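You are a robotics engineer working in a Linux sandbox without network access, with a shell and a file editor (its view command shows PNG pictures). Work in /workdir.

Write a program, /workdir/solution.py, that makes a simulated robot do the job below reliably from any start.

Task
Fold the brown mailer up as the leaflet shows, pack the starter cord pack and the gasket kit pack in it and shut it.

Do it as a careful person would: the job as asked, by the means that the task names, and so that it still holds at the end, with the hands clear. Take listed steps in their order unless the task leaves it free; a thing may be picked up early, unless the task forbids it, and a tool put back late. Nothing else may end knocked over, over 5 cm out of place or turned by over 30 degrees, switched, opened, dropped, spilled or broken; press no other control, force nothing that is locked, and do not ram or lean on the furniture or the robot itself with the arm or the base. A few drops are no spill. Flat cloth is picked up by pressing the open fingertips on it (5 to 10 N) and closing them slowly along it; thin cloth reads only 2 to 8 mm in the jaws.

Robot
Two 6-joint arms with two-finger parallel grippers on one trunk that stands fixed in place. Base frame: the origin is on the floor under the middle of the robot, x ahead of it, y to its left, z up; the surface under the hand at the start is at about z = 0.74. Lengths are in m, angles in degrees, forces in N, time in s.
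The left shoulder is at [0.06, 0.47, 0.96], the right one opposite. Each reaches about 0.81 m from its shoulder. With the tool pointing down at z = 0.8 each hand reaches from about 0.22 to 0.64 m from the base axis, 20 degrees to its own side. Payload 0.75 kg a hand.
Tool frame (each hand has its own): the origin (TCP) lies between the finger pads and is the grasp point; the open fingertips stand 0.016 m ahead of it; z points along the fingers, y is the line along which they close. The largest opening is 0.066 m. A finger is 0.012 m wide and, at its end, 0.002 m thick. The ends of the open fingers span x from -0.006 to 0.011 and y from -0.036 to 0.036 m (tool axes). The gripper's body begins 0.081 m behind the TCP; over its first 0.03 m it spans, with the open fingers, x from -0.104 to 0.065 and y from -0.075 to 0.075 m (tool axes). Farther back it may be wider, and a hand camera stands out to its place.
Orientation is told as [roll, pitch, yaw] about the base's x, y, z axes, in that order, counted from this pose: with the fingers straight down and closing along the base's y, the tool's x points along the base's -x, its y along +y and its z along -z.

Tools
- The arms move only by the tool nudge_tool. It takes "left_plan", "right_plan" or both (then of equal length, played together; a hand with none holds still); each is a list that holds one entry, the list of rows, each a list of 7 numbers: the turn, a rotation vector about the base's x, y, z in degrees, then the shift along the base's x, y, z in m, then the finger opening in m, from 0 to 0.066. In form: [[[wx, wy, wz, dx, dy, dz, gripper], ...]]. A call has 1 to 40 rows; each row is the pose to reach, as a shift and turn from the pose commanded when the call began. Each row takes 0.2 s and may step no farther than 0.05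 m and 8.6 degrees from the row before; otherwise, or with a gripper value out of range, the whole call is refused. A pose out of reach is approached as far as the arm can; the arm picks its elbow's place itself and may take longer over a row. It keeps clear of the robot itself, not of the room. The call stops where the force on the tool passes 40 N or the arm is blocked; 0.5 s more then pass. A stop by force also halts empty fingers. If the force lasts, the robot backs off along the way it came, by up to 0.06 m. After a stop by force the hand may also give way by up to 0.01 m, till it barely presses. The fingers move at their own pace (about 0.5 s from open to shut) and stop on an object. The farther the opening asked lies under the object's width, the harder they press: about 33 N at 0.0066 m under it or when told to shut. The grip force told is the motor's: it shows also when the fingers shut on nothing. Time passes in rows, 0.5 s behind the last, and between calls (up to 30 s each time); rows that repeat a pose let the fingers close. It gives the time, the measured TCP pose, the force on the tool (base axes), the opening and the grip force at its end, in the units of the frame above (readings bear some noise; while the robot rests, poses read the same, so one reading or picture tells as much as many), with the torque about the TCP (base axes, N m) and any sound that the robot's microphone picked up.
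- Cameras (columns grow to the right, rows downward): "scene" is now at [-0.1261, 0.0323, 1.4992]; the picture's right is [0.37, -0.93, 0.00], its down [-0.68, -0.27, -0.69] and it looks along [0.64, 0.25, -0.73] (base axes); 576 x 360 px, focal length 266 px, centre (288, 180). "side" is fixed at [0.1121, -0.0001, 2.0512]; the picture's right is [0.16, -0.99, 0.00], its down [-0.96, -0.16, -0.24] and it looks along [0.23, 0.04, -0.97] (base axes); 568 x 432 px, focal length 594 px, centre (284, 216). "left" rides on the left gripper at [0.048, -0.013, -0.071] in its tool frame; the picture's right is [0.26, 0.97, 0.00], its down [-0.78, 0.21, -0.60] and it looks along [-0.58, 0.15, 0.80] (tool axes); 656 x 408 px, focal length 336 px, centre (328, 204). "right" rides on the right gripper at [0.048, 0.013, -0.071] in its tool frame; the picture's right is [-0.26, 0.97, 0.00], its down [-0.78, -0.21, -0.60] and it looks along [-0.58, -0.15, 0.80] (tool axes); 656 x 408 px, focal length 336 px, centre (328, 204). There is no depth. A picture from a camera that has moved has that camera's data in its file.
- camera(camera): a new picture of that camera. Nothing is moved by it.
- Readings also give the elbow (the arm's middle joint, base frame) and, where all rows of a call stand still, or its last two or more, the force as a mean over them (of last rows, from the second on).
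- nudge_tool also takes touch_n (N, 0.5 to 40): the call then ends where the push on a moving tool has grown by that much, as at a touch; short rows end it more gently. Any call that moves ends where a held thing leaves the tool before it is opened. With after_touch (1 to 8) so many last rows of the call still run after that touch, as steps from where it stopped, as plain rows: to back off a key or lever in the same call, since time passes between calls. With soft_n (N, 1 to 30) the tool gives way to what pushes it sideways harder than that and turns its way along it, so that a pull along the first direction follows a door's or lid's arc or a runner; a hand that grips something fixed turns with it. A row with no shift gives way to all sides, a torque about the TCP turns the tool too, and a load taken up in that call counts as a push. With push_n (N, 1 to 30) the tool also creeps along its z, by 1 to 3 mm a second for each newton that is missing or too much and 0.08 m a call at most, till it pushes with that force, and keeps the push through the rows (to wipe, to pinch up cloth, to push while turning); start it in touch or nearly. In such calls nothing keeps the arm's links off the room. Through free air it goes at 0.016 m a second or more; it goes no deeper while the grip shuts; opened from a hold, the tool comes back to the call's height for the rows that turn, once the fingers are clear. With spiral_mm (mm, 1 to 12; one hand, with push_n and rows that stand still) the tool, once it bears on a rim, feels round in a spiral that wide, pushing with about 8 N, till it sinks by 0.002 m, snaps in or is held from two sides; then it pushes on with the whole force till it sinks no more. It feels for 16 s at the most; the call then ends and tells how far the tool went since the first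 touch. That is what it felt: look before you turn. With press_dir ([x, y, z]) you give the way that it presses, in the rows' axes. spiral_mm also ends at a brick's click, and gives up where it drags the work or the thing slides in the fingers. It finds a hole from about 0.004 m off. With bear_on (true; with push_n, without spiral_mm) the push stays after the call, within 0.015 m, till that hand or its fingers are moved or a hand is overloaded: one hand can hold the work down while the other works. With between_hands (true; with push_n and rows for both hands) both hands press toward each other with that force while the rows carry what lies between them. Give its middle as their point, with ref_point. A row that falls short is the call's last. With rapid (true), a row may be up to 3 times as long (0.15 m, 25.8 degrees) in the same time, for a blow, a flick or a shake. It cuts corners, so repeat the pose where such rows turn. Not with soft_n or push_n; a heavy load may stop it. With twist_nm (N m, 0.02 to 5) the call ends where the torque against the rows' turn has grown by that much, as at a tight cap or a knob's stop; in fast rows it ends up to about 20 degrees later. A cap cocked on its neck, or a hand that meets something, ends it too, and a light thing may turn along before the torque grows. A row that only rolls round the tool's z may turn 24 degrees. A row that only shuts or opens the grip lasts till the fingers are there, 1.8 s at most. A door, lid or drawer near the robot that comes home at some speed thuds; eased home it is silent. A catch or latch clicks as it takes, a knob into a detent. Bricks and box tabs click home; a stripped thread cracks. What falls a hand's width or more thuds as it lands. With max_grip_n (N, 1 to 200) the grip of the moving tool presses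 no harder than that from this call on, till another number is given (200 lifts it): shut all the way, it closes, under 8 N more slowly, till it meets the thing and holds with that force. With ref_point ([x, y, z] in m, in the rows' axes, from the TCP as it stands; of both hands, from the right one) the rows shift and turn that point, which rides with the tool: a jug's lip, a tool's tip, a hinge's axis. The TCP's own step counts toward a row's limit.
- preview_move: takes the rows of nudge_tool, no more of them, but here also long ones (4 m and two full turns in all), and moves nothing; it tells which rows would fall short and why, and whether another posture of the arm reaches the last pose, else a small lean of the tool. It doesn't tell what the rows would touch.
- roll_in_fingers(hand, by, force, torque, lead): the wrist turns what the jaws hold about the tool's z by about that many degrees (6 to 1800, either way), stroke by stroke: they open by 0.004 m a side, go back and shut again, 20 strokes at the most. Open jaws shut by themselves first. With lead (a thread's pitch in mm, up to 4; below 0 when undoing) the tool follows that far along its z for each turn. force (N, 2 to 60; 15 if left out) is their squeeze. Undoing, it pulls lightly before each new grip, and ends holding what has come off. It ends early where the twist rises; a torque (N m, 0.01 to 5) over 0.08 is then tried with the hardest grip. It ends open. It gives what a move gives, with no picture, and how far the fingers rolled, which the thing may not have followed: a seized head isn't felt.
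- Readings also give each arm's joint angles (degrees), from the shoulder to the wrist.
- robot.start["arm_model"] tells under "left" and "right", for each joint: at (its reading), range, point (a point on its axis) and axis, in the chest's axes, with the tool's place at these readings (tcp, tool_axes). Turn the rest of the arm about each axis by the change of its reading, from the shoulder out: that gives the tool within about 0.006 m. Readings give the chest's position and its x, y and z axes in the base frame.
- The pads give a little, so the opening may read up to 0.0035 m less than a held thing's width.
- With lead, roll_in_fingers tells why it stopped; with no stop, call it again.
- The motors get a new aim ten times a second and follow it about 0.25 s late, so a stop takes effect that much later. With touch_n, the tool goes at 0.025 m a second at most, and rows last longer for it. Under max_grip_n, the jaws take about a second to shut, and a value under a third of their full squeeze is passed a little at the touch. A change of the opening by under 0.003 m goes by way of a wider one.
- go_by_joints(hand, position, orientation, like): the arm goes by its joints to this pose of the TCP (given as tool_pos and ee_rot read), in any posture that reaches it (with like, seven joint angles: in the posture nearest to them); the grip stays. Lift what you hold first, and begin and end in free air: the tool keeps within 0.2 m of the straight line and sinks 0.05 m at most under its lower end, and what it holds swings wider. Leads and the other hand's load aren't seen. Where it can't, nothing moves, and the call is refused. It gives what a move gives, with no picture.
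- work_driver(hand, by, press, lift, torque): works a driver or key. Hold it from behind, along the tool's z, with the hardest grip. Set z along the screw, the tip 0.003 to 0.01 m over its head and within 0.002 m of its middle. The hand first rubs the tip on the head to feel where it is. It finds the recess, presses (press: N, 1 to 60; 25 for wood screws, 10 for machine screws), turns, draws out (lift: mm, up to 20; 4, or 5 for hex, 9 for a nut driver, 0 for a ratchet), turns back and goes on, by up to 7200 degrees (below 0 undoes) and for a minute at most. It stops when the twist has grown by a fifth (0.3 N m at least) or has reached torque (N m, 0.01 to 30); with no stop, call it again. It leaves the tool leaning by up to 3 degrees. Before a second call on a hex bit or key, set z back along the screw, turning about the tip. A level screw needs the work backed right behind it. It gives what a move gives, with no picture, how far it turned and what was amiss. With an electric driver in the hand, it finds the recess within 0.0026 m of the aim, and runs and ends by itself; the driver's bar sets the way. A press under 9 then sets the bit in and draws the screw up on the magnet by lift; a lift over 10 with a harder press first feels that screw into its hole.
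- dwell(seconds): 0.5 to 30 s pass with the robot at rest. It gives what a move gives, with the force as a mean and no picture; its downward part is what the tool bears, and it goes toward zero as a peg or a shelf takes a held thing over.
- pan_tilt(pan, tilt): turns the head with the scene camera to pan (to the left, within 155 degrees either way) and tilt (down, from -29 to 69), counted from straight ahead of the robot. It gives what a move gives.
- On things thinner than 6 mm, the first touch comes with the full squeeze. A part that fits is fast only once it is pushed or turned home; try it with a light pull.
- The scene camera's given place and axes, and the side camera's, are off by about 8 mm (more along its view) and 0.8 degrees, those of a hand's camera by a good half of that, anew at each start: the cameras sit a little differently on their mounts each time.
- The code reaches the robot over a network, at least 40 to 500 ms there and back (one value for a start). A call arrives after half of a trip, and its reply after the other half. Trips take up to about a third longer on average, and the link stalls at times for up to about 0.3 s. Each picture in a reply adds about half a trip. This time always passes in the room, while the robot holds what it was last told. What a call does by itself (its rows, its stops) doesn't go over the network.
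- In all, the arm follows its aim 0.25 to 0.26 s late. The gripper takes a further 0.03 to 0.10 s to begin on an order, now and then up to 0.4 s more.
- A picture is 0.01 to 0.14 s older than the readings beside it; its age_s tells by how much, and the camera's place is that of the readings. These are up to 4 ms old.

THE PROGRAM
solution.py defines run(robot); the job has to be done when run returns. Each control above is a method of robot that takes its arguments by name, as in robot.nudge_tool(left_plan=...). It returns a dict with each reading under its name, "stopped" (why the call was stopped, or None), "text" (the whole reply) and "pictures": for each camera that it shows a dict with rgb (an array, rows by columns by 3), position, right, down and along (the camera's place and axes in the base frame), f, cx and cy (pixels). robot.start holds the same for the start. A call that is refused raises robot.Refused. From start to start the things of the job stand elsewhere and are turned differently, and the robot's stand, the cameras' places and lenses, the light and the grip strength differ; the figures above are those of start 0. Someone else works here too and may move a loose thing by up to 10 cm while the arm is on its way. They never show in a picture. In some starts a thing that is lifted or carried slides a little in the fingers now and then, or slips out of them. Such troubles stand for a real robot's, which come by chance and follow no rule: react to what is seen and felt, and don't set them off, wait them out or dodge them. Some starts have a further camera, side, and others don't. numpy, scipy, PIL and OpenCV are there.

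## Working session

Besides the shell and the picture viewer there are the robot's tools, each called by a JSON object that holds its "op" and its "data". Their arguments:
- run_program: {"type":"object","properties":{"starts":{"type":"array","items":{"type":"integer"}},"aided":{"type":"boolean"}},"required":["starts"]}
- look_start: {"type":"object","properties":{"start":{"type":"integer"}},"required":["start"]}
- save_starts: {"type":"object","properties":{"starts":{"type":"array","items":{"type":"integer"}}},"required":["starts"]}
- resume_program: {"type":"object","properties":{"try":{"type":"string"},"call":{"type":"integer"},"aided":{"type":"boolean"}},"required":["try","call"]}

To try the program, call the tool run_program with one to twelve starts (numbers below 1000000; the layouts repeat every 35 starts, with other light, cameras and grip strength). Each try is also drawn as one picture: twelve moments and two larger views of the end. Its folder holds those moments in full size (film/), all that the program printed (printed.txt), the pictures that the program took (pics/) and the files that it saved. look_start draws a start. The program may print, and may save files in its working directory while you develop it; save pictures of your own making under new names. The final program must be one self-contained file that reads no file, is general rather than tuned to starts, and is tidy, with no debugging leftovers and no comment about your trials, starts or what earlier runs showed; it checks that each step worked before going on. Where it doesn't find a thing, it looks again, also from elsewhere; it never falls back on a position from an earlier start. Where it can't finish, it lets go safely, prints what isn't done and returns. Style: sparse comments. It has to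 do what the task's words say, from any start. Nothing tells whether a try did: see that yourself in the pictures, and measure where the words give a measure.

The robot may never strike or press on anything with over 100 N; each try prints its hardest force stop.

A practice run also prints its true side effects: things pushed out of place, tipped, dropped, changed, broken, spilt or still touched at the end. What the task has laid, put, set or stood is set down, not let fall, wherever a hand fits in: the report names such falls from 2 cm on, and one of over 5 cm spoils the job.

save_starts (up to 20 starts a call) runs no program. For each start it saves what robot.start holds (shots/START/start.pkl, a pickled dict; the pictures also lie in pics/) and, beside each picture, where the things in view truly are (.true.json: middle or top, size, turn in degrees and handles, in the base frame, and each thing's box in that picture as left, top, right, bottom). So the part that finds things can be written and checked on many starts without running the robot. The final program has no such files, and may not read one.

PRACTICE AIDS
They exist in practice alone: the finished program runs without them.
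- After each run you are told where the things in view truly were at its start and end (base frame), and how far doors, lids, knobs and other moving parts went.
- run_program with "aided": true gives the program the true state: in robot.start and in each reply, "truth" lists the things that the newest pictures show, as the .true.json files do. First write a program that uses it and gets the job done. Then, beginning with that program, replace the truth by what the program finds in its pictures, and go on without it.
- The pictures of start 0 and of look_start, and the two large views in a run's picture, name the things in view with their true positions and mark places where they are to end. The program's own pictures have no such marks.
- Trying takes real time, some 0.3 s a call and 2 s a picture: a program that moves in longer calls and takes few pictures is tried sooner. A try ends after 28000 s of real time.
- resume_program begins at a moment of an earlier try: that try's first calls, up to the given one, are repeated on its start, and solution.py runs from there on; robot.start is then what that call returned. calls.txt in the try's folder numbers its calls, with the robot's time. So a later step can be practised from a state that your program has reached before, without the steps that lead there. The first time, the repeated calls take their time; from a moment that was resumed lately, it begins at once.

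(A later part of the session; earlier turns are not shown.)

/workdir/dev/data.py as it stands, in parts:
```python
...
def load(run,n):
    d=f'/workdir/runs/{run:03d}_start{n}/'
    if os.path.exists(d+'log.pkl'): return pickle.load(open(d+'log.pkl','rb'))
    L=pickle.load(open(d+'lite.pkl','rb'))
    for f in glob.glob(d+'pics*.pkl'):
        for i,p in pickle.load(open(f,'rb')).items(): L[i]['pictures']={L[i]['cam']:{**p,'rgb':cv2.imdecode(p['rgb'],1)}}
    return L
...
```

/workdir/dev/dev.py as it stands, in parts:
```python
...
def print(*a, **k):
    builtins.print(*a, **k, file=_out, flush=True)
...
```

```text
truly, at the end (base frame, m): brown mailer middle [0.366, 0.088, 0.741], turned -110.0 degrees; starter cord pack middle [0.311, 0.389, 0.749], turned -178.0 degrees; brown mailer inside top [0.37, 0.087, 0.743], turned -110.0 degrees; gasket kit pack middle [0.499, -0.178, 0.749], turned 3.0 degrees; brown mailer left front ear middle [0.325, 0.226, 0.741], turned to -0.0 degrees (shut 90.0, open 0.0); brown mailer left inner wall middle [0.434, 0.27, 0.741], turned to 0.0 degrees (shut 90.0, open 0.0); brown mailer left wall top middle [0.422, 0.238, 0.741], turned to 0.0 degrees (shut 90.0, open 0.0); brown mailer left outer wall middle [0.41, 0.205, 0.741], turned to -0.0 degrees (shut 90.0, open 0.0); brown mailer front wall middle [0.284, 0.119, 0.741], turned to 0.0 degrees (shut 90.0, open 0.0); brown mailer left back ear middle [0.487, 0.165, 0.741], turned to 0.0 degrees (shut 90.0, open 0.0); brown mailer right inner wall middle [0.298, -0.094, 0.741], turned to 0.0 degrees (shut 90.0, open 0.0); brown mailer right wall top middle [0.31, -0.062, 0.741], turned to 0.0 degrees (shut 90.0, open 0.0); brown mailer right back ear middle [0.407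, -0.05, 0.741], turned to 0.0 degrees (shut 90.0, open 0.0); brown mailer back wall middle [0.449, 0.057, 0.741], turned to -0.0 degrees (shut 90.0, open 0.0); brown mailer right lid wing middle [0.493, -0.072, 0.741], turned to 0.0 degrees (shut 90.0, open 0.0); brown mailer right outer wall middle [0.322, -0.029, 0.741], turned to -0.0 degrees (shut 90.0, open 0.0)
truly, parts that move: brown mailer right outer wall turns from 90 (shut) to 0 (open) degrees: -0 at the start, -0 to -0 on the way, -0 at the end; brown mailer right wall top turns from 90 (shut) to 0 (open) degrees: 0 at the start, 0 to 0 on the way, 0 at the end; brown mailer right back ear turns from 90 (shut) to 0 (open) degrees: 0 at the start, 0 to 0 on the way, 0 at the end; brown mailer right inner wall turns from 90 (shut) to 0 (open) degrees: 0 at the start, 0 to 0 on the way, 0 at the end; brown mailer right front ear turns from 90 (shut) to 0 (open) degrees: -0 at the start, -0 to -0 on the way, -0 at the end; brown mailer back wall turns from 90 (shut) to 0 (open) degrees: -0 at the start, -0 to -0 on the way, -0 at the end; brown mailer right lid wing turns from 90 (shut) to 0 (open) degrees: 0 at the start, 0 to 0 on the way, 0 at the end; brown mailer front wall turns from 90 (shut) to 0 (open) degrees: 0 at the start, 0 to 0 on the way, 0 at the end

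start 3524: the program ran to its end; ended at 1189 s after 536 calls; force stops 0; side effects: none; picture: runs/068_start3524/film.png
truly, at the start (base frame, m): brown mailer middle [0.352, 0.043, 0.741], turned -95.0 degrees; starter cord pack middle [0.503, 0.28, 0.749], turned -27.0 degrees; brown mailer inside top [0.356, 0.042, 0.743], turned -95.0 degrees; gasket kit pack middle [0.512, -0.238, 0.749], turned 101.0 degrees; brown mailer right outer wall middle [0.34, -0.082, 0.741], turned to -0.0 degrees (shut 90.0, open 0.0); brown mailer right wall top middle [0.336, -0.116, 0.741], turned to 0.0 degrees (shut 90.0, open 0.0); brown mailer right inner wall middle [0.333, -0.15, 0.741], turned to 0.0 degrees (shut 90.0, open 0.0); brown mailer right back ear middle [0.427, -0.08, 0.741], turned to 0.0 degrees (shut 90.0, open 0.0); brown mailer right front ear middle [0.254, -0.063, 0.741], turned to -0.0 degrees (shut 90.0, open 0.0); brown mailer back wall middle [0.439, 0.034, 0.741], turned to -0.0 degrees (shut 90.0, open 0.0); brown mailer front wall middle [0.264, 0.051, 0.741], turned to 0.0 degrees (shut 90.0, open 0.0); brown mailer right lid wing middle [0.516, -0.079, 0.741], turned to 0.0 degrees (shut 90.0, open 0.0); brown mailer left outer wall middle [0.364, 0.167, 0.741], turned to -0.0 degrees (shut 90.0, open 0.0); brown mailer left front ear middle [0.276, 0.166, 0.741], turned to -0.0 degrees (shut 90.0, open 0.0); brown mailer left wall top middle [0.367, 0.202, 0.741], turned to 0.0 degrees (shut 90.0, open 0.0); brown mailer left inner wall middle [0.37, 0.236, 0.741], turned to 0.0 degrees (shut 90.0, open 0.0)
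truly, at the end (base frame, m): brown mailer middle [0.398, -0.002, 0.741], turned -89.0 degrees; starter cord pack middle [0.404, 0.029, 0.752], turned 1.0 degrees; gasket kit pack middle [0.406, -0.033, 0.752], turned 1.0 degrees; brown mailer right wall top middle [0.399, -0.093, 0.805], turned to 80.4 degrees (shut 90.0, open 0.0); brown mailer left wall top middle [0.397, 0.088, 0.805], turned to 79.1 degrees (shut 90.0, open 0.0); brown mailer right front ear middle [0.366, -0.093, 0.773], turned to 89.5 degrees (shut 90.0, open 0.0); brown mailer right outer wall middle [0.399, -0.096, 0.773], turned to 89.6 degrees (shut 90.0, open 0.0); brown mailer right lid wing middle [0.402, -0.085, 0.779], turned to 89.0 degrees (shut 90.0, open 0.0); brown mailer right inner wall middle [0.399, -0.089, 0.775], turned to 98.8 degrees (shut 90.0, open 0.0); brown mailer left front ear middle [0.363, 0.087, 0.773], turned to 89.5 degrees (shut 90.0, open 0.0); brown mailer right back ear middle [0.431, -0.092, 0.772], turned to 89.5 degrees (shut 90.0, open 0.0); brown mailer left outer wall middle [0.397, 0.091, 0.773], turned to 89.6 degrees (shut 90.0, open 0.0); brown mailer left lid wing middle [0.4, 0.08, 0.779], turned to 89.0 degrees (shut 90.0, open 0.0); brown mailer left inner wall middle [0.397, 0.084, 0.775], turned to 100.1 degrees (shut 90.0, open 0.0); brown mailer left back ear middle [0.429, 0.088, 0.772], turned to 89.5 degrees (shut 90.0, open 0.0); brown mailer lid middle [0.4, -0.002, 0.802], turned to 92.8 degrees (shut 90.0, open 0.0)
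truly, parts that move: brown mailer right outer wall turns from 90 (shut) to 0 (open) degrees: -0 at the start, -0 to 90.4 on the way, 89.6 at the end; brown mailer right wall top turns from 90 (shut) to 0 (open) degrees: 0 at the start, 0 to 94.2 on the way, 80.4 at the end; brown mailer right inner wall turns from 90 (shut) to 0 (open) degrees: 0 at the start, 0 to 110 on the way, 98.8 at the end; brown mailer right back ear turns from 90 (shut) to 0 (open) degrees: 0 at the start, -22.3 to 153.3 on the way, 89.5 at the end; brown mailer right front ear turns from 90 (shut) to 0 (open) degrees: -0 at the start, -18.5 to 153 on the way, 89.5 at the end; brown mailer back wall turns from 90 (shut) to 0 (open) degrees: -0 at the start, -0 to 144.5 on the way, 89.6 at the end; brown mailer front wall turns from 90 (shut) to 0 (open) degrees: 0 at the start, 0 to 144.7 on the way, 85.6 at the end; brown mailer right lid wing turns from 90 (shut) to 0 (open) degrees: 0 at the start, 0 to 98.4 on the way, 89 at the end

start 3525: the program ran to its end; ended at 1269 s after 597 calls; force stops 1, the hardest at 40 N; side effects: none; picture: runs/068_start3525/film.png
truly, at the start (base frame, m): brown mailer middle [0.363, 0.096, 0.741], turned -112.0 degrees; starter cord pack middle [0.363, 0.385, 0.749], turned 155.0 degrees; brown mailer inside top [0.367, 0.094, 0.743], turned -112.0 degrees; gasket kit pack middle [0.511, -0.202, 0.749], turned -5.0 degrees; brown mailer right wall top middle [0.303, -0.052, 0.741], turned to 0.0 degrees (shut 90.0, open 0.0); brown mailer right inner wall middle [0.29, -0.084, 0.741], turned to 0.0 degrees (shut 90.0, open 0.0); brown mailer right outer wall middle [0.316, -0.02, 0.741], turned to -0.0 degrees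 (shut 90.0, open 0.0); brown mailer right front ear middle [0.24, 0.022, 0.741], turned to -0.0 degrees (shut 90.0, open 0.0); brown mailer right back ear middle [0.4, -0.043, 0.741], turned to 0.0 degrees (shut 90.0, open 0.0); brown mailer left inner wall middle [0.437, 0.276, 0.741], turned to 0.0 degrees (shut 90.0, open 0.0); brown mailer left wall top middle [0.424, 0.244, 0.741], turned to 0.0 degrees (shut 90.0, open 0.0); brown mailer left front ear middle [0.326, 0.235, 0.741], turned to -0.0 degrees (shut 90.0, open 0.0); brown mailer front wall middle [0.282, 0.129, 0.741], turned to 0.0 degrees (shut 90.0, open 0.0); brown mailer left outer wall middle [0.41, 0.212, 0.741], turned to -0.0 degrees (shut 90.0, open 0.0); brown mailer back wall middle [0.445, 0.063, 0.741], turned to -0.0 degrees (shut 90.0, open 0.0); brown mailer right lid wing middle [0.486, -0.068, 0.741], turned to 0.0 degrees (shut 90.0, open 0.0)
truly, at the end (base frame, m): brown mailer middle [0.403, -0.004, 0.741], turned -92.0 degrees; starter cord pack middle [0.406, 0.03, 0.752], turned -3.0 degrees; gasket kit pack middle [0.407, -0.036, 0.752], turned -2.0 degrees; brown mailer right wall top middle [0.399, -0.095, 0.805], turned to 80.0 degrees (shut 90.0, open 0.0); brown mailer left wall top middle [0.407, 0.086, 0.805], turned to 80.4 degrees (shut 90.0, open 0.0); brown mailer right front ear middle [0.365, -0.093, 0.773], turned to 89.5 degrees (shut 90.0, open 0.0); brown mailer right outer wall middle [0.399, -0.098, 0.773], turned to 89.6 degrees (shut 90.0, open 0.0); brown mailer left front ear middle [0.373, 0.087, 0.773], turned to 89.5 degrees (shut 90.0, open 0.0); brown mailer right lid wing middle [0.403, -0.087, 0.779], turned to 89.0 degrees (shut 90.0,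 open 0.0); brown mailer right inner wall middle [0.399, -0.091, 0.775], turned to 99.2 degrees (shut 90.0, open 0.0); brown mailer left outer wall middle [0.407, 0.089, 0.773], turned to 89.6 degrees (shut 90.0, open 0.0); brown mailer left inner wall middle [0.406, 0.082, 0.775], turned to 98.9 degrees (shut 90.0, open 0.0); brown mailer left lid wing middle [0.41, 0.078, 0.779], turned to 89.0 degrees (shut 90.0, open 0.0); brown mailer right back ear middle [0.431, -0.096, 0.772], turned to 89.5 degrees (shut 90.0, open 0.0); brown mailer left back ear middle [0.439, 0.084, 0.772], turned to 89.5 degrees (shut 90.0, open 0.0); brown mailer lid middle [0.406, -0.005, 0.802], turned to 94.0 degrees (shut 90.0, open 0.0)
truly, parts that move: brown mailer right wall top turns from 90 (shut) to 0 (open) degrees: 0 at the start, 0 to 96.5 on the way, 80 at the end; brown mailer right inner wall turns from 90 (shut) to 0 (open) degrees: 0 at the start, -0.1 to 110.4 on the way, 99.2 at the end; brown mailer right outer wall turns from 90 (shut) to 0 (open) degrees: -0 at the start, -0 to 90.4 on the way, 89.6 at the end; brown mailer right front ear turns from 90 (shut) to 0 (open) degrees: -0 at the start, -18.6 to 152.4 on the way, 89.5 at the end; brown mailer right back ear turns from 90 (shut) to 0 (open) degrees: 0 at the start, -24.7 to 153.7 on the way, 89.5 at the end; brown mailer left inner wall turns from 90 (shut) to 0 (open) degrees: 0 at the start, -0.1 to 109.6 on the way, 98.9 at the end; brown mailer left wall top turns from 90 (shut) to 0 (open) degrees: 0 at the start, -0.1 to 97.5 on the way, 80.4 at the end; brown mailer left front ear turns from 90 (shut) to 0 (open) degrees: -0 at the start, -25 to 152.1 on the way, 89.5 at the end

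start 3526: the program ran to its end; ended at 1057 s after 515 calls; force stops 1, the hardest at 40 N; side effects: none; picture: runs/068_start3526/film.png
truly, at the start (base frame, m): brown mailer middle [0.355, 0.064, 0.741], turned -57.0 degrees; starter cord pack middle [0.414, 0.405, 0.749], turned -93.0 degrees; brown mailer inside top [0.358, 0.067, 0.743], turned -57.0 degrees; gasket kit pack middle [0.484, -0.224, 0.749], turned 150.0 degrees; brown mailer left lid wing middle [0.444, 0.248, 0.741], turned to 0.0 degrees (shut 90.0, open 0.0); brown mailer left back ear middle [0.365, 0.208, 0.741], turned to 0.0 degrees (shut 90.0, open 0.0); brown mailer right front ear middle [0.345, -0.079, 0.741], turned to -0.0 degrees (shut 90.0, open 0.0); brown mailer front wall middle [0.281, 0.017, 0.741], turned to 0.0 degrees (shut 90.0, open 0.0); brown mailer lid middle [0.501, 0.16, 0.741], turned to -0.0 degrees (shut 90.0, open 0.0); brown mailer tuck flap middle [0.571, 0.205, 0.741], turned to -0.0 degrees (shut 90.0, open 0.0); brown mailer left inner wall middle [0.249, 0.227, 0.741], turned to 0.0 degrees (shut 90.0, open 0.0); brown mailer left wall top middle [0.268, 0.199, 0.741], turned to 0.0 degrees (shut 90.0, open 0.0); brown mailer left outer wall middle [0.287, 0.169, 0.741], turned to -0.0 degrees (shut 90.0, open 0.0); brown mailer right outer wall middle [0.423, -0.04, 0.741], turned to -0.0 degrees (shut 90.0, open 0.0); brown mailer back wall middle [0.429, 0.113, 0.741], turned to -0.0 degrees (shut 90.0, open 0.0); brown mailer right wall top middle [0.442, -0.07, 0.741], turned to 0.0 degrees (shut 90.0, open 0.0)
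truly, at the end (base frame, m): brown mailer middle [0.392, 0.003, 0.741], turned -91.0 degrees; starter cord pack middle [0.396, 0.035, 0.752], turned 178.0 degrees; brown mailer inside top [0.396, 0.003, 0.743], turned -91.0 degrees; gasket kit pack middle [0.395, -0.029, 0.752], turned 179.0 degrees; brown mailer left wall top middle [0.394, 0.093, 0.805], turned to 79.9 degrees (shut 90.0, open 0.0); brown mailer right wall top middle [0.39, -0.088, 0.805], turned to 80.4 degrees (shut 90.0, open 0.0); brown mailer left front ear middle [0.361, 0.094, 0.773], turned to 89.5 degrees (shut 90.0, open 0.0); brown mailer left outer wall middle [0.394, 0.096, 0.773], turned to 89.6 degrees (shut 90.0, open 0.0); brown mailer left lid wing middle [0.397, 0.085, 0.779], turned to 89.0 degrees (shut 90.0, open 0.0); brown mailer right outer wall middle [0.39, -0.091, 0.773], turned to 89.6 degrees (shut 90.0, open 0.0); brown mailer right front ear middle [0.356, -0.087, 0.773], turned to 89.5 degrees (shut 90.0, open 0.0); brown mailer left inner wall middle [0.394, 0.089, 0.775], turned to 99.4 degrees (shut 90.0, open 0.0); brown mailer right lid wing middle [0.393, -0.08, 0.779], turned to 89.0 degrees (shut 90.0, open 0.0); brown mailer right inner wall middle [0.39, -0.084, 0.775], turned to 98.9 degrees (shut 90.0, open 0.0); brown mailer left back ear middle [0.426, 0.092, 0.772], turned to 89.5 degrees (shut 90.0, open 0.0); brown mailer right back ear middle [0.422, -0.088, 0.772], turned to 89.5 degrees (shut 90.0, open 0.0)
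truly, parts that move: brown mailer left lid wing turns from 90 (shut) to 0 (open) degrees: 0 at the start, 0 to 96.9 on the way, 89 at the end; brown mailer left back ear turns from 90 (shut) to 0 (open) degrees: 0 at the start, -25.9 to 154 on the way, 89.5 at the end; brown mailer right front ear turns from 90 (shut) to 0 (open) degrees: -0 at the start, -26.2 to 151.7 on the way, 89.5 at the end; brown mailer front wall turns from 90 (shut) to 0 (open) degrees: 0 at the start, 0 to 145.1 on the way, 86 at the end; brown mailer lid turns from 90 (shut) to 0 (open) degrees: -0 at the start, -0.9 to 93.1 on the way, 93 at the end; brown mailer tuck flap turns from 90 (shut) to 0 (open) degrees: -0 at the start, -0.1 to 103.7 on the way, 86.3 at the end; brown mailer left inner wall turns from 90 (shut) to 0 (open) degrees: 0 at the start, -0.1 to 112.7 on the way, 99.4 at the end; brown mailer left wall top turns from 90 (shut) to 0 (open) degrees: 0 at the start, -1.4 to 97.5 on the way, 79.9 at the end

start 3527: the program ran to its end; ended at 1265 s after 516 calls; force stops 0; side effects: none; picture: runs/068_start3527/film.png
truly, at the start (base frame, m): brown mailer middle [0.273, -0.027, 0.741], turned -76.0 degrees; starter cord pack middle [0.458, 0.382, 0.749], turned -180.0 degrees; brown mailer inside top [0.277, -0.026, 0.743], turned -76.0 degrees; gasket kit pack middle [0.496, -0.176, 0.749], turned -139.0 degrees; brown mailer right outer wall middle [0.303, -0.149, 0.741], turned to -0.0 degrees (shut 90.0, open 0.0); brown mailer left back ear middle [0.33, 0.105, 0.741], turned to 0.0 degrees (shut 90.0, open 0.0); brown mailer right wall top middle [0.312, -0.183, 0.741], turned to 0.0 degrees (shut 90.0, open 0.0); brown mailer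 right back ear middle [0.385, -0.118, 0.741], turned to 0.0 degrees (shut 90.0, open 0.0); brown mailer right inner wall middle [0.32, -0.216, 0.741], turned to 0.0 degrees (shut 90.0, open 0.0); brown mailer left wall top middle [0.235, 0.128, 0.741], turned to 0.0 degrees (shut 90.0, open 0.0); brown mailer left outer wall middle [0.243, 0.094, 0.741], turned to -0.0 degrees (shut 90.0, open 0.0); brown mailer left inner wall middle [0.227, 0.161, 0.741], turned to 0.0 degrees (shut 90.0, open 0.0); brown mailer left lid wing middle [0.418, 0.117, 0.741], turned to 0.0 degrees (shut 90.0, open 0.0); brown mailer right front ear middle [0.217, -0.16, 0.741], turned to -0.0 degrees (shut 90.0, open 0.0); brown mailer back wall middle [0.359, -0.006, 0.741], turned to -0.0 degrees (shut 90.0, open 0.0); brown mailer right lid wing middle [0.468, -0.088, 0.741], turned to 0.0 degrees (shut 90.0, open 0.0)
truly, at the end (base frame, m): brown mailer middle [0.39, 0.001, 0.741], turned -91.0 degrees; starter cord pack middle [0.393, 0.033, 0.752], turned -1.0 degrees; brown mailer inside top [0.394, 0.001, 0.743], turned -91.0 degrees; brown mailer left wall top middle [0.391, 0.091, 0.805], turned to 79.0 degrees (shut 90.0, open 0.0); brown mailer right wall top middle [0.389, -0.09, 0.805], turned to 79.9 degrees (shut 90.0, open 0.0); brown mailer left front ear middle [0.357, 0.091, 0.773], turned to 89.5 degrees (shut 90.0, open 0.0); brown mailer left outer wall middle [0.391, 0.094, 0.773], turned to 89.6 degrees (shut 90.0, open 0.0); brown mailer right front ear middle [0.355, -0.089, 0.773], turned to 89.5 degrees (shut 90.0, open 0.0); brown mailer right outer wall middle [0.389, -0.093, 0.773], turned to 89.6 degrees (shut 90.0, open 0.0); brown mailer left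 lid wing middle [0.394, 0.083, 0.779], turned to 89.0 degrees (shut 90.0, open 0.0); brown mailer left inner wall middle [0.391, 0.087, 0.775], turned to 100.2 degrees (shut 90.0, open 0.0); brown mailer right lid wing middle [0.392, -0.082, 0.779], turned to 89.0 degrees (shut 90.0, open 0.0); brown mailer right inner wall middle [0.389, -0.086, 0.775], turned to 99.4 degrees (shut 90.0, open 0.0); brown mailer left back ear middle [0.423, 0.09, 0.772], turned to 89.5 degrees (shut 90.0, open 0.0); brown mailer lid middle [0.392, 0.001, 0.802], turned to 93.3 degrees (shut 90.0, open 0.0); brown mailer front wall middle [0.331, 0.001, 0.773], turned to 86.0 degrees (shut 90.0, open 0.0)
truly, parts that move: brown mailer right outer wall turns from 90 (shut) to 0 (open) degrees: -0 at the start, -0 to 90.4 on the way, 89.6 at the end; brown mailer left back ear turns from 90 (shut) to 0 (open) degrees: 0 at the start, -23.5 to 155.2 on the way, 89.5 at the end; brown mailer right wall top turns from 90 (shut) to 0 (open) degrees: 0 at the start, -0.1 to 95.3 on the way, 79.9 at the end; brown mailer right back ear turns from 90 (shut) to 0 (open) degrees: 0 at the start, -20.1 to 154.8 on the way, 89.5 at the end; brown mailer right inner wall turns from 90 (shut) to 0 (open) degrees: 0 at the start, -0.1 to 110.5 on the way, 99.4 at the end; brown mailer left wall top turns from 90 (shut) to 0 (open) degrees: 0 at the start, -0.3 to 96.3 on the way, 79 at the end; brown mailer left outer wall turns from 90 (shut) to 0 (open) degrees: -0 at the start, -0.1 to 90.4 on the way, 89.6 at the end; brown mailer left inner wall turns from 90 (shut) to 0 (open) degrees: 0 at the start, -0.1 to 111.1 on the way, 100.2 at the end

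start 3528: the program did not end by itself; ended at 148 s after 82 calls; force stops 0; side effects: none; picture: runs/068_start3528/film.png
truly, at the start (base frame, m): brown mailer middle [0.333, 0.07, 0.741], turned -90.0 degrees; starter cord pack middle [0.493, 0.505, 0.749], turned -25.0 degrees; brown mailer inside top [0.337, 0.07, 0.743], turned -90.0 degrees; gasket kit pack middle [0.544, -0.233, 0.749], turned 119.0 degrees; brown mailer left inner wall middle [0.334, 0.264, 0.741], turned to 0.0 degrees (shut 90.0, open 0.0); brown mailer left back ear middle [0.42, 0.184, 0.741], turned to 0.0 degrees (shut 90.0, open 0.0); brown mailer right outer wall middle [0.332, -0.055, 0.741], turned to -0.0 degrees (shut 90.0, open 0.0); brown mailer right wall top middle [0.332, -0.09, 0.741], turned to 0.0 degrees (shut 90.0, open 0.0); brown mailer left wall top middle [0.334, 0.23, 0.741], turned to 0.0 degrees (shut 90.0, open 0.0); brown mailer left lid wing middle [0.508, 0.174, 0.741], turned to 0.0 degrees (shut 90.0, open 0.0); brown mailer right back ear middle [0.419, -0.046, 0.741], turned to 0.0 degrees (shut 90.0, open 0.0); brown mailer right inner wall middle [0.332, -0.124, 0.741], turned to 0.0 degrees (shut 90.0, open 0.0); brown mailer left outer wall middle [0.334, 0.195, 0.741], turned to -0.0 degrees (shut 90.0, open 0.0); brown mailer right front ear middle [0.246, -0.045, 0.741], turned to -0.0 degrees (shut 90.0, open 0.0); brown mailer back wall middle [0.421, 0.069, 0.741], turned to -0.0 degrees (shut 90.0, open 0.0); brown mailer right lid wing middle [0.507, -0.036, 0.741], turned to 0.0 degrees (shut 90.0, open 0.0)
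truly, at the end (base frame, m): brown mailer middle [0.333, 0.07, 0.741], turned -90.0 degrees; starter cord pack middle [0.493, 0.505, 0.749], turned -25.0 degrees; brown mailer inside top [0.337, 0.07, 0.743], turned -90.0 degrees; gasket kit pack middle [0.544, -0.233, 0.749], turned 119.0 degrees; brown mailer left inner wall middle [0.334, 0.264, 0.741], turned to 0.0 degrees (shut 90.0, open 0.0); brown mailer left wall top middle [0.334, 0.23, 0.741], turned to 0.0 degrees (shut 90.0, open 0.0); brown mailer left outer wall middle [0.334, 0.195, 0.741], turned to -0.0 degrees (shut 90.0, open 0.0); brown mailer left back ear middle [0.42, 0.184, 0.741], turned to 0.0 degrees (shut 90.0, open 0.0); brown mailer left lid wing middle [0.508, 0.174, 0.741], turned to 0.0 degrees (shut 90.0, open 0.0); brown mailer left front ear middle [0.247, 0.185, 0.741], turned to -0.0 degrees (shut 90.0, open 0.0); brown mailer right inner wall middle [0.332, -0.124, 0.741], turned to 0.0 degrees (shut 90.0, open 0.0); brown mailer right wall top middle [0.332, -0.09, 0.741], turned to 0.0 degrees (shut 90.0, open 0.0); brown mailer back wall middle [0.421, 0.069, 0.741], turned to -0.0 degrees (shut 90.0, open 0.0)
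truly, parts that move: brown mailer left inner wall turns from 90 (shut) to 0 (open) degrees: 0 at the start, 0 to 0 on the way, 0 at the end; brown mailer left back ear turns from 90 (shut) to 0 (open) degrees: 0 at the start, 0 to 0 on the way, 0 at the end; brown mailer right outer wall turns from 90 (shut) to 0 (open) degrees: -0 at the start, -0 to -0 on the way, -0 at the end; brown mailer right wall top turns from 90 (shut) to 0 (open) degrees: 0 at the start, 0 to 0 on the way, 0 at the end; brown mailer left wall top turns from 90 (shut) to 0 (open) degrees: 0 at the start, 0 to 0 on the way, 0 at the end; brown mailer left lid wing turns from 90 (shut) to 0 (open) degrees: 0 at the start, 0 to 0 on the way, 0 at the end; brown mailer right back ear turns from 90 (shut) to 0 (open) degrees: 0 at the start, 0 to 0 on the way, 0 at the end; brown mailer right inner wall turns from 90 (shut) to 0 (open) degrees: 0 at the start, 0 to 0 on the way, 0 at the end

start 3529: the program ran to its end; ended at 1119 s after 566 calls; force stops 0; side effects: none; picture: runs/068_start3529/film.png
truly, at the start (base frame, m): brown mailer middle [0.279, 0.045, 0.741], turned -104.0 degrees; starter cord pack middle [0.445, 0.342, 0.749], turned 156.0 degrees; brown mailer inside top [0.283, 0.044, 0.743], turned -104.0 degrees; gasket kit pack middle [0.416, -0.168, 0.749], turned 0.0 degrees; brown mailer left inner wall middle [0.326, 0.234, 0.741], turned to 0.0 degrees (shut 90.0, open 0.0); brown mailer left wall top middle [0.317, 0.2, 0.741], turned to 0.0 degrees (shut 90.0, open 0.0); brown mailer left back ear middle [0.391, 0.136, 0.741], turned to 0.0 degrees (shut 90.0, open 0.0); brown mailer left lid wing middle [0.474, 0.105, 0.741], turned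 to 0.0 degrees (shut 90.0, open 0.0); brown mailer left outer wall middle [0.309, 0.166, 0.741], turned to -0.0 degrees (shut 90.0, open 0.0); brown mailer right outer wall middle [0.248, -0.076, 0.741], turned to -0.0 degrees (shut 90.0, open 0.0); brown mailer right wall top middle [0.24, -0.11, 0.741], turned to 0.0 degrees (shut 90.0, open 0.0); brown mailer right back ear middle [0.335, -0.087, 0.741], turned to 0.0 degrees (shut 90.0, open 0.0); brown mailer right inner wall middle [0.232, -0.143, 0.741], turned to 0.0 degrees (shut 90.0, open 0.0); brown mailer right front ear middle [0.167, -0.045, 0.741], turned to -0.0 degrees (shut 90.0, open 0.0); brown mailer back wall middle [0.364, 0.024, 0.741], turned to -0.0 degrees (shut 90.0, open 0.0); brown mailer right lid wing middle [0.423, -0.099, 0.741], turned to 0.0 degrees (shut 90.0, open 0.0)
truly, at the end (base frame, m): brown mailer middle [0.388, -0.004, 0.741], turned -91.0 degrees; starter cord pack middle [0.392, 0.028, 0.752], turned 179.0 degrees; brown mailer inside top [0.392, -0.004, 0.743], turned -91.0 degrees; gasket kit pack middle [0.393, -0.036, 0.752], turned -1.0 degrees; brown mailer right wall top middle [0.387, -0.095, 0.805], turned to 80.2 degrees (shut 90.0, open 0.0); brown mailer left wall top middle [0.389, 0.086, 0.805], turned to 79.9 degrees (shut 90.0, open 0.0); brown mailer right outer wall middle [0.387, -0.098, 0.773], turned to 89.6 degrees (shut 90.0, open 0.0); brown mailer right front ear middle [0.353, -0.094, 0.773], turned to 89.5 degrees (shut 90.0, open 0.0); brown mailer right lid wing middle [0.39, -0.087, 0.779], turned to 89.0 degrees (shut 90.0, open 0.0); brown mailer right inner wall middle [0.387, -0.091, 0.775], turned to 99.1 degrees (shut 90.0,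 open 0.0); brown mailer left front ear middle [0.356, 0.086, 0.773], turned to 89.5 degrees (shut 90.0, open 0.0); brown mailer left outer wall middle [0.389, 0.089, 0.773], turned to 89.6 degrees (shut 90.0, open 0.0); brown mailer left lid wing middle [0.393, 0.078, 0.779], turned to 89.0 degrees (shut 90.0, open 0.0); brown mailer left inner wall middle [0.389, 0.082, 0.775], turned to 99.4 degrees (shut 90.0, open 0.0); brown mailer left back ear middle [0.421, 0.085, 0.772], turned to 89.5 degrees (shut 90.0, open 0.0); brown mailer lid middle [0.391, -0.004, 0.802], turned to 93.4 degrees (shut 90.0, open 0.0)
truly, parts that move: brown mailer left inner wall turns from 90 (shut) to 0 (open) degrees: 0 at the start, 0 to 113 on the way, 99.4 at the end; brown mailer left wall top turns from 90 (shut) to 0 (open) degrees: 0 at the start, -1.3 to 97.5 on the way, 79.9 at the end; brown mailer left back ear turns from 90 (shut) to 0 (open) degrees: 0 at the start, -22.3 to 154.6 on the way, 89.5 at the end; brown mailer left lid wing turns from 90 (shut) to 0 (open) degrees: 0 at the start, 0 to 100.8 on the way, 89 at the end; brown mailer left outer wall turns from 90 (shut) to 0 (open) degrees: -0 at the start, -0.2 to 90.4 on the way, 89.6 at the end; brown mailer right outer wall turns from 90 (shut) to 0 (open) degrees: -0 at the start, -0 to 90.3 on the way, 89.6 at the end; brown mailer right wall top turns from 90 (shut) to 0 (open) degrees: 0 at the start, -0.1 to 96.9 on the way, 80.2 at the end; brown mailer right back ear turns from 90 (shut) to 0 (open) degrees: 0 at the start, -25.7 to 154.7 on the way, 89.5 at the end
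```

```bash
cd /workdir/dev; free -m; cat /sys/fs/cgroup/memory.max /sys/fs/cgroup/memory.events 2>/dev/null; for n in 3523 3528; do ls ../runs/068_start$n; tail -3 ../runs/068_start$n/printed.txt | cut -c1-300; tail -2 ../runs/068_start$n/out.txt | cut -c1-200; tail -2 ../runs/068_start$n/calls.txt | cut -c1-200; done; for n in 3516 3518 3519 3521 3522 3524 3525 3526 3527 3529; do echo "--- $n"; grep -E "STOP|Trying|FAILED|DONE" ../runs/068_start$n/out.txt | sed 's/stopped in //; s/the force on the tool passed its limit at/F/; s/(the readings.*//; s/; the commanded.*//' | cut -c1-130; done
```

```text
               total        used        free      shared  buff/cache   available
Mem:            3987         342        3222          13         652        3644
Swap:              0           0           0
calls.txt
film
film.png
out.txt
pics
printed.txt
solution.py
== #71 1 find the packs t=128
#75 OBS search:find_packs (369,86,-21) 0.94  
74 135.6 s camera
75 135.8 s camera
calls.txt
film
film.png
out.txt
pics
printed.txt
solution.py
   pack 1 False 
#82 OBS search:find_packs (330,70,-0) 0.93  
81 147.1 s camera
82 147.3 s camera
--- 3516
Trying again: the left hand can't reach [0.4  0.2  0.82]
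#377 STOP row 19 (left hand): the held thing left the tool
DONE 1511.6
--- 3518
#154 STOP row 22 (right hand): the arm was blocked
Trying again: the right hand was stopped
#172 STOP row 18 (right hand): the arm was blocked
Trying again: the right hand was stopped
#190 STOP row 18 (right hand): the arm was blocked
Trying again: the right hand was stopped
#208 STOP row 18 (right hand): the arm was blocked
Trying again: the right hand was stopped
#226 STOP row 18 (right hand): the arm was blocked
Trying again: the right hand was stopped
#244 STOP row 18 (right hand): the arm was blocked
Trying again: the right hand was stopped
#262 STOP row 18 (right hand): the arm was blocked
Trying again: the right hand was stopped
FAILED until:1497 < raise_wall:1536 < <lambda>:1588 < devrun:1690 Failed('several tries had no effect')
--- 3519
#344 STOP row 20 (right hand): F 40 N 
#364 STOP row 18 (left hand): F 40 N 
#422 STOP row 19 (right hand): F 40 N 
DONE 1322.7
--- 3521
Trying again: the side stayed flat
#476 STOP row 29 (right hand): the held thing left the tool
Trying again: the right hand was stopped
Trying again: the pack isn't where it was
#519 STOP out of reach
Trying again: the left hand was stopped
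#530 STOP out of reach
Trying again: the left hand was stopped
#541 STOP out of reach
Trying again: the left hand was stopped
#552 STOP out of reach
Trying again: the left hand was stopped
FAILED until:1497 < centre:1539 < until:1485 < crease:1578 < devrun:1690 Failed('several tries had no effect')
--- 3522
#540 STOP row 12 (right hand): F 40 N 
#553 STOP row 8 (right hand): the held thing left the tool
FAILED go:901 < fly:921 < rest:975 < review:960 < until:1493 < roll:1559 Failed('the right hand was stopped')
--- 3524
#400 STOP row 20 (right hand): the held thing left the tool
DONE 1187.7
--- 3525
Trying again: the side stayed flat
#342 STOP row 18 (left hand): the held thing left the tool
#397 STOP row 20 (right hand): F 40 N 
#521 STOP row 20 (left hand): the held thing left the tool
Trying again: the left hand was stopped
DONE 1268.0
--- 3526
#380 STOP row 19 (right hand): F 40 N 
DONE 1056.3
--- 3527
#380 STOP row 19 (right hand): the held thing left the tool
DONE 1262.4
--- 3529
#154 STOP row 22 (left hand): the arm was blocked
Trying again: the left hand was stopped
#172 STOP row 18 (left hand): the arm was blocked
Trying again: the left hand was stopped
#431 STOP row 20 (right hand): the held thing left the tool
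DONE 1118.3
```

```bash
cd /workdir/dev; dmesg 2>/dev/null | grep -i -E "oom|killed" | tail -3; sed -n '/raise the front/,$p' ../runs/068_start3518/out.txt | cut -c1-140 | sed -n 6,32p; echo; sed -n '/raise the front/,/raise the back/p' ../runs/068_start3529/out.txt | cut -c1-140 | tail -26; python3 - <<'E'
import pickle,numpy as np
L=pickle.load(open('/workdir/runs/068_start3518/lite.pkl','rb'))
for i in (152,153,171): print(i+1,L[i]['text'][:420].replace('\n',' | ') if i==153 else '', L[i]['right_joint angles'],L[i]['right_tool_pos'],L[i]['right_finger_gap'],L[i]['right_ft_force'])
E
```

```text
#98 OBS pick:park (261,-10,26) 0.87  
#100 gripped r tip (89,-327,9) push (0,0,-1) F4 g48   
#103 down r tip (113,-373,9) push (0,0,-1) F9 g48   
#111 OBS review:until (261,-11,26) 0.90  
#117 OBS confirm:drag (261,-10,26) 0.86  
#129 OBS review:until (325,18,36) 0.95  
#134 OBS confirm:hold (326,18,36) 0.87  
#139 OBS wall:<lambda> (326,18,36) 0.94  
#142 pushed r tip (-84,-141,-1) push (-0,8,-2) F19 g66   
#143 lifted r tip (-85,-121,40) push (1,5,-5) F9 g66   
#147 OBS wall:<lambda> (325,20,35) 0.85 fearR=23 
#150 gripped r tip (-88,-106,22) push (1,1,-2) F12 g2   
#154 STOP stopped in row 22 (right hand): the arm was blocked; the commanded pose is now the measured one
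Trying again: the right hand was stopped
#164 OBS review:until (326,32,42) 0.91 front=17 fearR=33 
#169 OBS confirm:wall (327,33,42) 0.89  
#171 gripped r tip (-84,-110,25) push (-1,-0,-0) F11 g2   
#172 STOP stopped in row 18 (right hand): the arm was blocked; the commanded pose is now the measured one
Trying again: the right hand was stopped
#182 OBS review:until (326,41,46) 0.91 front=18 fearR=33 
#187 OBS confirm:wall (328,41,46) 0.89  
#189 gripped r tip (-84,-111,24) push (-1,0,1) F8 g2   
#190 STOP stopped in row 18 (right hand): the arm was blocked; the commanded pose is now the measured one
Trying again: the right hand was stopped
#200 OBS review:until (327,46,47) 0.91 front=19 fearR=34 
#205 OBS confirm:wall (328,47,47) 0.88  outerL 
#207 gripped r tip (-83,-110,26) push (-0,-0,-0) F3 g2   

#100 gripped r tip (183,-172,9) push (0,-0,-1) F16 g48   
#103 down r tip (315,-279,8) push (1,0,-1) F8 g48   
#111 OBS review:until (283,49,-13) 0.95  
#117 OBS confirm:drag (283,49,-13) 0.90  
#129 OBS review:until (331,-17,-36) 0.94  
#134 OBS confirm:hold (331,-17,-36) 0.93  
#139 OBS wall:<lambda> (331,-17,-36) 0.93  
#142 pushed l tip (-83,142,-1) push (-0,-8,-3) F17 g66   
#143 lifted l tip (-84,121,40) push (1,-4,-5) F7 g66   
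#147 OBS wall:<lambda> (330,-18,-36) 0.86 fearL=22 
#150 gripped l tip (-87,106,22) push (-1,0,-1) F13 g2   
#154 STOP stopped in row 22 (left hand): the arm was blocked; the commanded pose is now the measured one
Trying again: the left hand was stopped
#164 OBS review:until (331,-30,-42) 0.89 front=17 fearL=34 
#169 OBS confirm:wall (331,-31,-42) 0.86  
#171 gripped l tip (-84,110,24) push (-1,0,1) F4 g2   
#172 STOP stopped in row 18 (left hand): the arm was blocked; the commanded pose is now the measured one
Trying again: the left hand was stopped
#182 OBS review:until (342,-38,-44) 0.89 front=21 fearL=34 
#187 OBS confirm:wall (343,-39,-44) 0.86  
#189 gripped l tip (-83,110,26) push (-1,0,0) F7 g2   
#190 front l tip (-62,117,36) push (-1,-1,-5) F19 g2   
#192 return l tip (-84,115,33) push (-0,1,1) F11 g2   
#194 off l tip (-89,161,70) push (-0,1,2) F7 g40   
#200 OBS review:until (341,-22,-33) 0.93 front=87 fearL=-4 
== #200 3 raise the back wall t=350
153  [40.8, 31.5, 0.0, 134.0, 140.0, 42.6, -117.7] [0.3211, -0.13, 0.778] 0.0019 [-2.0, -1.5, 5.3]
154 time: 297.2 | left_tool_pos: [0.3482, 0.2956, 1.0353] | left_ee_rot: [-0.8, -12.3, -94.0] | left_ft_force: [3.8, -0.2, 3.2] | left_ft_torque: [0.1, 0.29, -0.03] | left_finger_gap: 0.066 | left_grasp_force: 0.0 | left_joint angles: [24.2, -6.7, 0.0, 103.3, 12.0, 80.1, -71.7] | left_elbow: [0.081, 0.4596, 1.2639] | right_tool_pos: [0.3563, -0.115, 0.7905] | right_ee_rot: [28.3, 46.7, -18.2] | right_ft_force: [7.3, 4.5, -3.1] | right_ft_torque [30.1, 43.7, 0.0, 94.9, 60.3, 66.2, 22.0] [0.3563, -0.115, 0.7905] 0.0141 [7.3, 4.5, -3.1]
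172  [30.7, 46.6, 0.0, 88.1, 57.2, 70.2, 23.4] [0.3652, -0.105, 0.7917] 0.0136 [2.8, 2.7, -1.9]
```

View /workdir/runs/068_start3521/film.png

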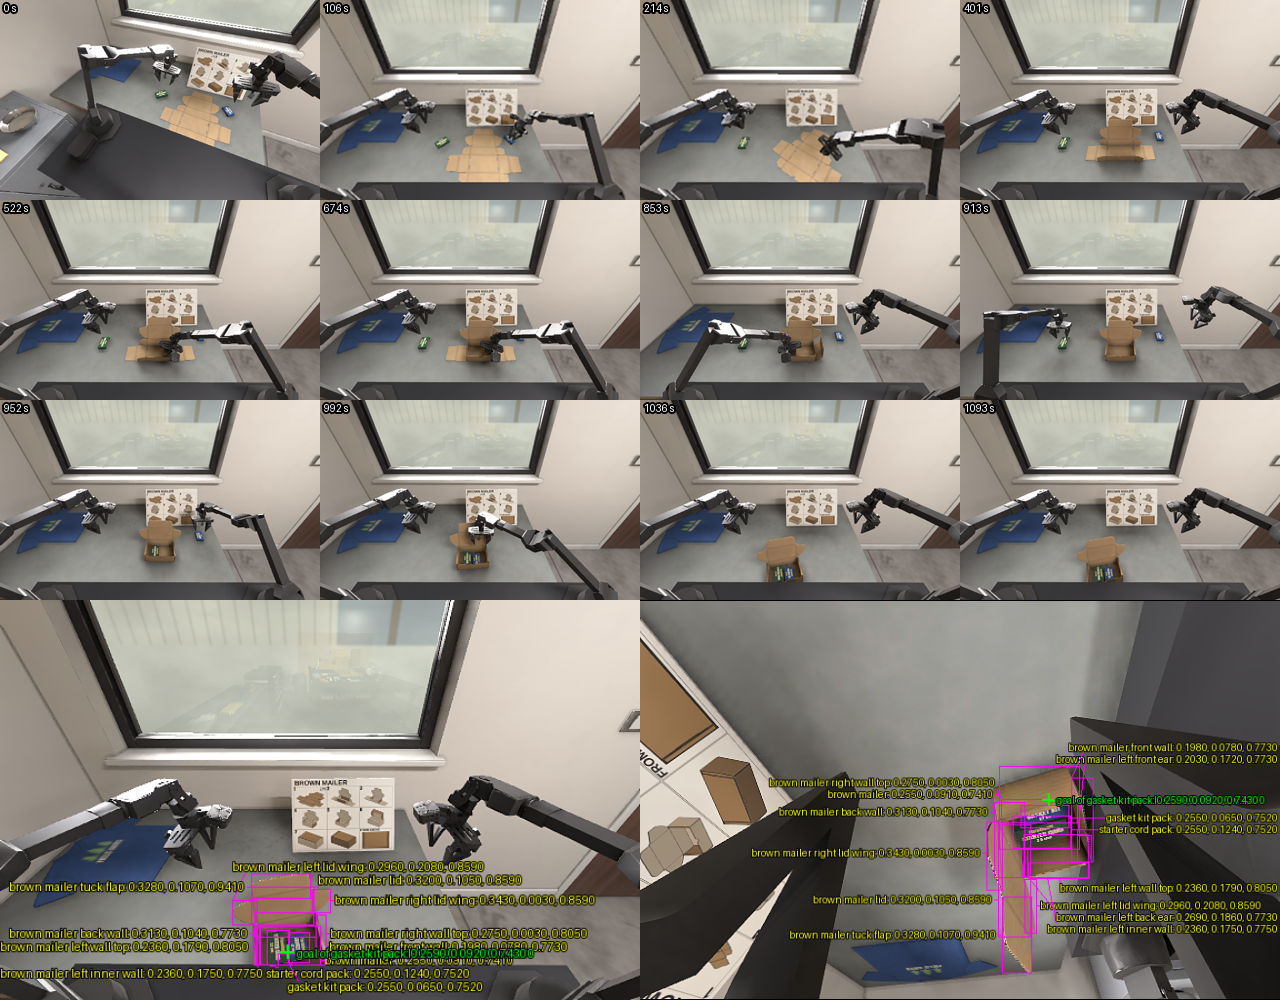

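```bash
cd /workdir/dev; sed -n '/pack the gasket/,$p' ../runs/068_start3521/out.txt | cut -c1-140 | head -26; cat > t74.py <<'E'
import pickle,numpy as np,sys
np.set_printoptions(suppress=True,linewidth=200)
L=pickle.load(open(f'/workdir/runs/{sys.argv[1]}/lite.pkl','rb')); h=sys.argv[2]
for i in range(int(sys.argv[3])-1,int(sys.argv[4])):
    e=L[i]
    if not e.get('cam'): print(i+1,e['time'],np.round(np.delete(e[h+'_joint angles'],2)),np.round(e[h+'_tool_pos'],3),e[h+'_finger_gap'],e[h+'_grasp_force'],(e['stopped'] or '')[:40],e['text'].partition('heard:')[2][:30].replace('\n',' '))
E
python3 t74.py 068_start3521 right 472 512
```

```text
== #463 9 pack the gasket kit t=944
#467 OBS search:ready (389,0,-1) 0.84  
#472 OBS pick:pack (389,-0,-1) 0.86  
#474 gripped r tip (143,-292,9) push (-1,-0,-1) F17 g48   
#476 STOP stopped in row 29 (right hand): the held thing left the tool; the commanded pose is now the measured one
Trying again: the right hand was stopped
#486 OBS review:until (389,-0,-1) 0.84  
#490 OBS search:ready (389,0,-1) 0.85  
   pack -1 False 
   pack -1 (380,-25,-1) 
#495 OBS pick:pack (374,25,1) 0.82  
   pack -1 (368,0,2) 
#500 OBS pick:pack (342,47,5) 0.82  
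   pack -1 (338,22,6) 
#505 OBS pick:pack (303,69,9) 0.77  lid 
   pack -1 (301,44,11) 
#510 OBS pick:pack (260,87,13) 0.80  
   pack -1 (260,62,15) 
Trying again: the pack isn't where it was
#518 OBS review:until (250,88,12) 0.75 back=85 tuck=17 wingL=10 wingR=9 
   pack 1 (249,122,-167) 
== #518 10 crease the tuck flap t=1014
#519 STOP out of reach
Trying again: the left hand was stopped
#529 OBS review:until (250,88,12) 0.75  
#530 STOP out of reach
473 954.6 [19. 50. 68.  4. 69. 19.] [ 0.536 -0.29   0.766] 0.0656 0.1  
474 956.1 [19. 51. 67.  5. 69. 19.] [ 0.538 -0.289  0.765] 0.0482 28.4  
475 957.3 [19. 43. 65.  4. 80. 20.] [ 0.535 -0.292  0.85 ] 0.0482 29.0  
476 964.6 [  57.   36.   63.   -7.   75. -118.] [ 0.375 -0.029  0.924] 0.0003 22.9 stopped in row 29 (right hand): the held  thud stopped in row 29 (right
477 965.4 [  57.   36.   63.   -7.   76. -118.] [ 0.374 -0.028  0.927] 0.0003 23.3  
478 966.2 [  57.   36.   63.   -7.   75. -118.] [ 0.375 -0.027  0.927] 0.0003 22.7  
479 967.5 [  57.   36.   64.   -7.   75. -118.] [ 0.374 -0.029  0.923] 0.0246 0.0  
480 968.5 [  58.   34.   58.   -7.   82. -119.] [ 0.366 -0.028  0.969] 0.0246 0.0  
481 971.4 [ 24.  -7. 103.  12.  80. -72.] [ 0.35  -0.296  1.039] 0.0246 0.0  
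482 972.7 [ 24.  -7. 103.  12.  80. -72.] [ 0.349 -0.297  1.037] 0.0659 0.1  
483 973.8 [ 24.  -7. 103.  12.  80. -72.] [ 0.349 -0.297  1.037] 0.0659 0.0  
487 976.5 [ 24.  -7. 103.  12.  80. -72.] [ 0.349 -0.297  1.037] 0.0659 0.1  
491 987.0 [50. 51. 49.  8. 80. 53.] [ 0.408 -0.019  0.857] 0.0659 0.0  
492 988.1 [50. 51. 49.  8. 80. 53.] [ 0.408 -0.019  0.857] 0.0659 0.0  
496 990.6 [52. 55. 41.  8. 83. 53.] [0.393 0.007 0.853] 0.0659 0.1  
497 991.7 [52. 55. 41.  8. 84. 53.] [0.393 0.007 0.853] 0.0659 0.0  
501 995.8 [56. 58. 36.  8. 86. 53.] [0.361 0.032 0.852] 0.0659 0.0  
502 997.0 [56. 58. 36.  8. 86. 53.] [0.36  0.033 0.852] 0.0659 0.0  
506 1000.9 [61. 58. 35.  8. 87. 52.] [0.322 0.055 0.852] 0.0659 0.1  
507 1002.0 [61. 59. 34.  8. 87. 52.] [0.322 0.056 0.852] 0.0659 0.0  
511 1006.2 [61. 59. 35.  8. 87. 52.] [0.323 0.056 0.851] 0.0659 0.0  
512 1007.2 [61. 63. 23.  9. 98. 52.] [0.315 0.053 0.871] 0.0659 0.1  
```

```bash
cd /workdir/dev
grep -h "^   pack" ../runs/068_start35{16,19,22,24,25,26,27,29}/out.txt | cut -c1-30 | awk '{printf "%s;", $0}' | tr -s ' ' | cut -c1-700; echo; sed -n '/roll the left/,$p' ../runs/068_start3522/out.txt | grep -v -E "through|confirm|squeezed" | sed 's/push (/p(/' | cut -c1-120 | tail -42
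```

```text
 pack 1 (428,297,45) ; pack -1 (417,-263,-82) ; pack 1 (569,305,35) ; pack -1 (434,-319,101) ; pack 1 (446,301,-86) ; pack -1 (570,-340,16) ; pack 1 (496,286,-26) ; pack -1 (512,-231,-79) ; pack 1 (363,388,-25) ; pack -1 (510,-199,-5) ; pack 1 (417,410,-92) ; pack -1 (488,-221,-29) ; pack 1 (460,388,1) ; pack -1 (500,-170,42) ; pack 1 (447,351,-21) ; pack -1 (422,-163,0) ;

#415 pushed l tip (-10,93,4) p(2,-2,-6) F18 g9   
#418 pushed l tip (-11,93,4) p(3,-2,-7) F17 g9   
#420 off l tip (-32,107,88) p(-0,1,1) F14 g35   
#425 OBS review:until (391,-4,2) 0.84 outerL=90 topL=79 innerL=101 
#427 down l tip (-8,98,17) p(2,-4,-8) F32 g26   
#430 pushed l tip (-9,93,10) p(2,-2,-6) F12 g9   
#433 pushed l tip (-9,93,9) p(2,-2,-6) F13 g9   
#436 pushed l tip (-10,93,10) p(3,-3,-7) F14 g9   
#438 off l tip (-33,107,95) p(1,-1,-1) F6 g35   
#443 OBS review:until (390,-5,4) 0.84 outerL=89 topL=78 innerL=101 
#445 down l tip (-7,99,18) p(2,-5,-8) F34 g26   
#448 pushed l tip (-8,94,12) p(2,-3,-8) F15 g9   
#451 pushed l tip (-9,94,10) p(2,-3,-6) F17 g9   
#454 pushed l tip (-9,95,9) p(2,-3,-6) F17 g9   
#456 off l tip (-32,108,94) p(0,-1,1) F7 g35   
#461 OBS review:until (389,-4,6) 0.84 outerL=89 topL=78 innerL=101 
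The left side stays in, but its tabs weren't heard to click.
== #461 7 roll the right side t=1044
#471 gripped l tip (-59,39,37) p(0,-0,-0) F7 g2   
#474 slid l tip (-64,39,86) p(1,-0,1) F7 g30   
#480 OBS review:until (393,1,-0) 0.86  
#490 OBS hold_inside:side (391,3,-0) 0.84  
#493 pushed r tip (1,-221,-1) p(-1,4,-1) F9 g66   
#494 lifted r tip (1,-194,48) p(-1,2,-1) F7 g66   
#498 OBS side:<lambda> (392,6,1) 0.81 outerR=-1 topR=1 innerR=13 
#507 OBS review:side (391,6,0) 0.84 outerR=43 topR=3 innerR=16 
#516 OBS review:side (392,7,0) 0.84 outerR=47 topR=26 innerR=19 
#520 down r tip (-4,-98,19) p(0,4,-8) F34 g26   
#523 pushed r tip (-7,-94,13) p(2,3,-8) F15 g9   
#526 pushed r tip (-9,-95,10) p(2,3,-6) F21 g9   
#529 pushed r tip (-9,-96,10) p(2,3,-5) F20 g9   
#531 off r tip (-32,-108,94) p(-1,-0,2) F11 g35   
#536 OBS review:until (388,6,-2) 0.79 outerR=50 topR=54 innerR=49 
#540 STOP stopped in row 12 (right hand): the force on the tool passed its limit at 40 N (the readings are from after th
#540 REFUSED go_by_joints it found no way there; nothing moved
#541 down r tip (-1,-107,31) p(-0,0,0) F3 g57   
#544 pushed r tip (-9,-116,22) p(2,1,-5) F8 g56   
#547 pushed r tip (-9,-115,21) p(1,0,-4) F7 g56   
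#550 pushed r tip (-11,-116,21) p(2,1,-4) F9 g56   
#552 off r tip (-30,-124,92) p(-7,-3,15) F20 g55   
#553 STOP stopped in row 8 (right hand): the held thing left the tool; the commanded pose is now the measured one
FAILED go:901 < fly:921 < rest:975 < review:960 < until:1493 < roll:1559 Failed('the right hand was stopped')
```

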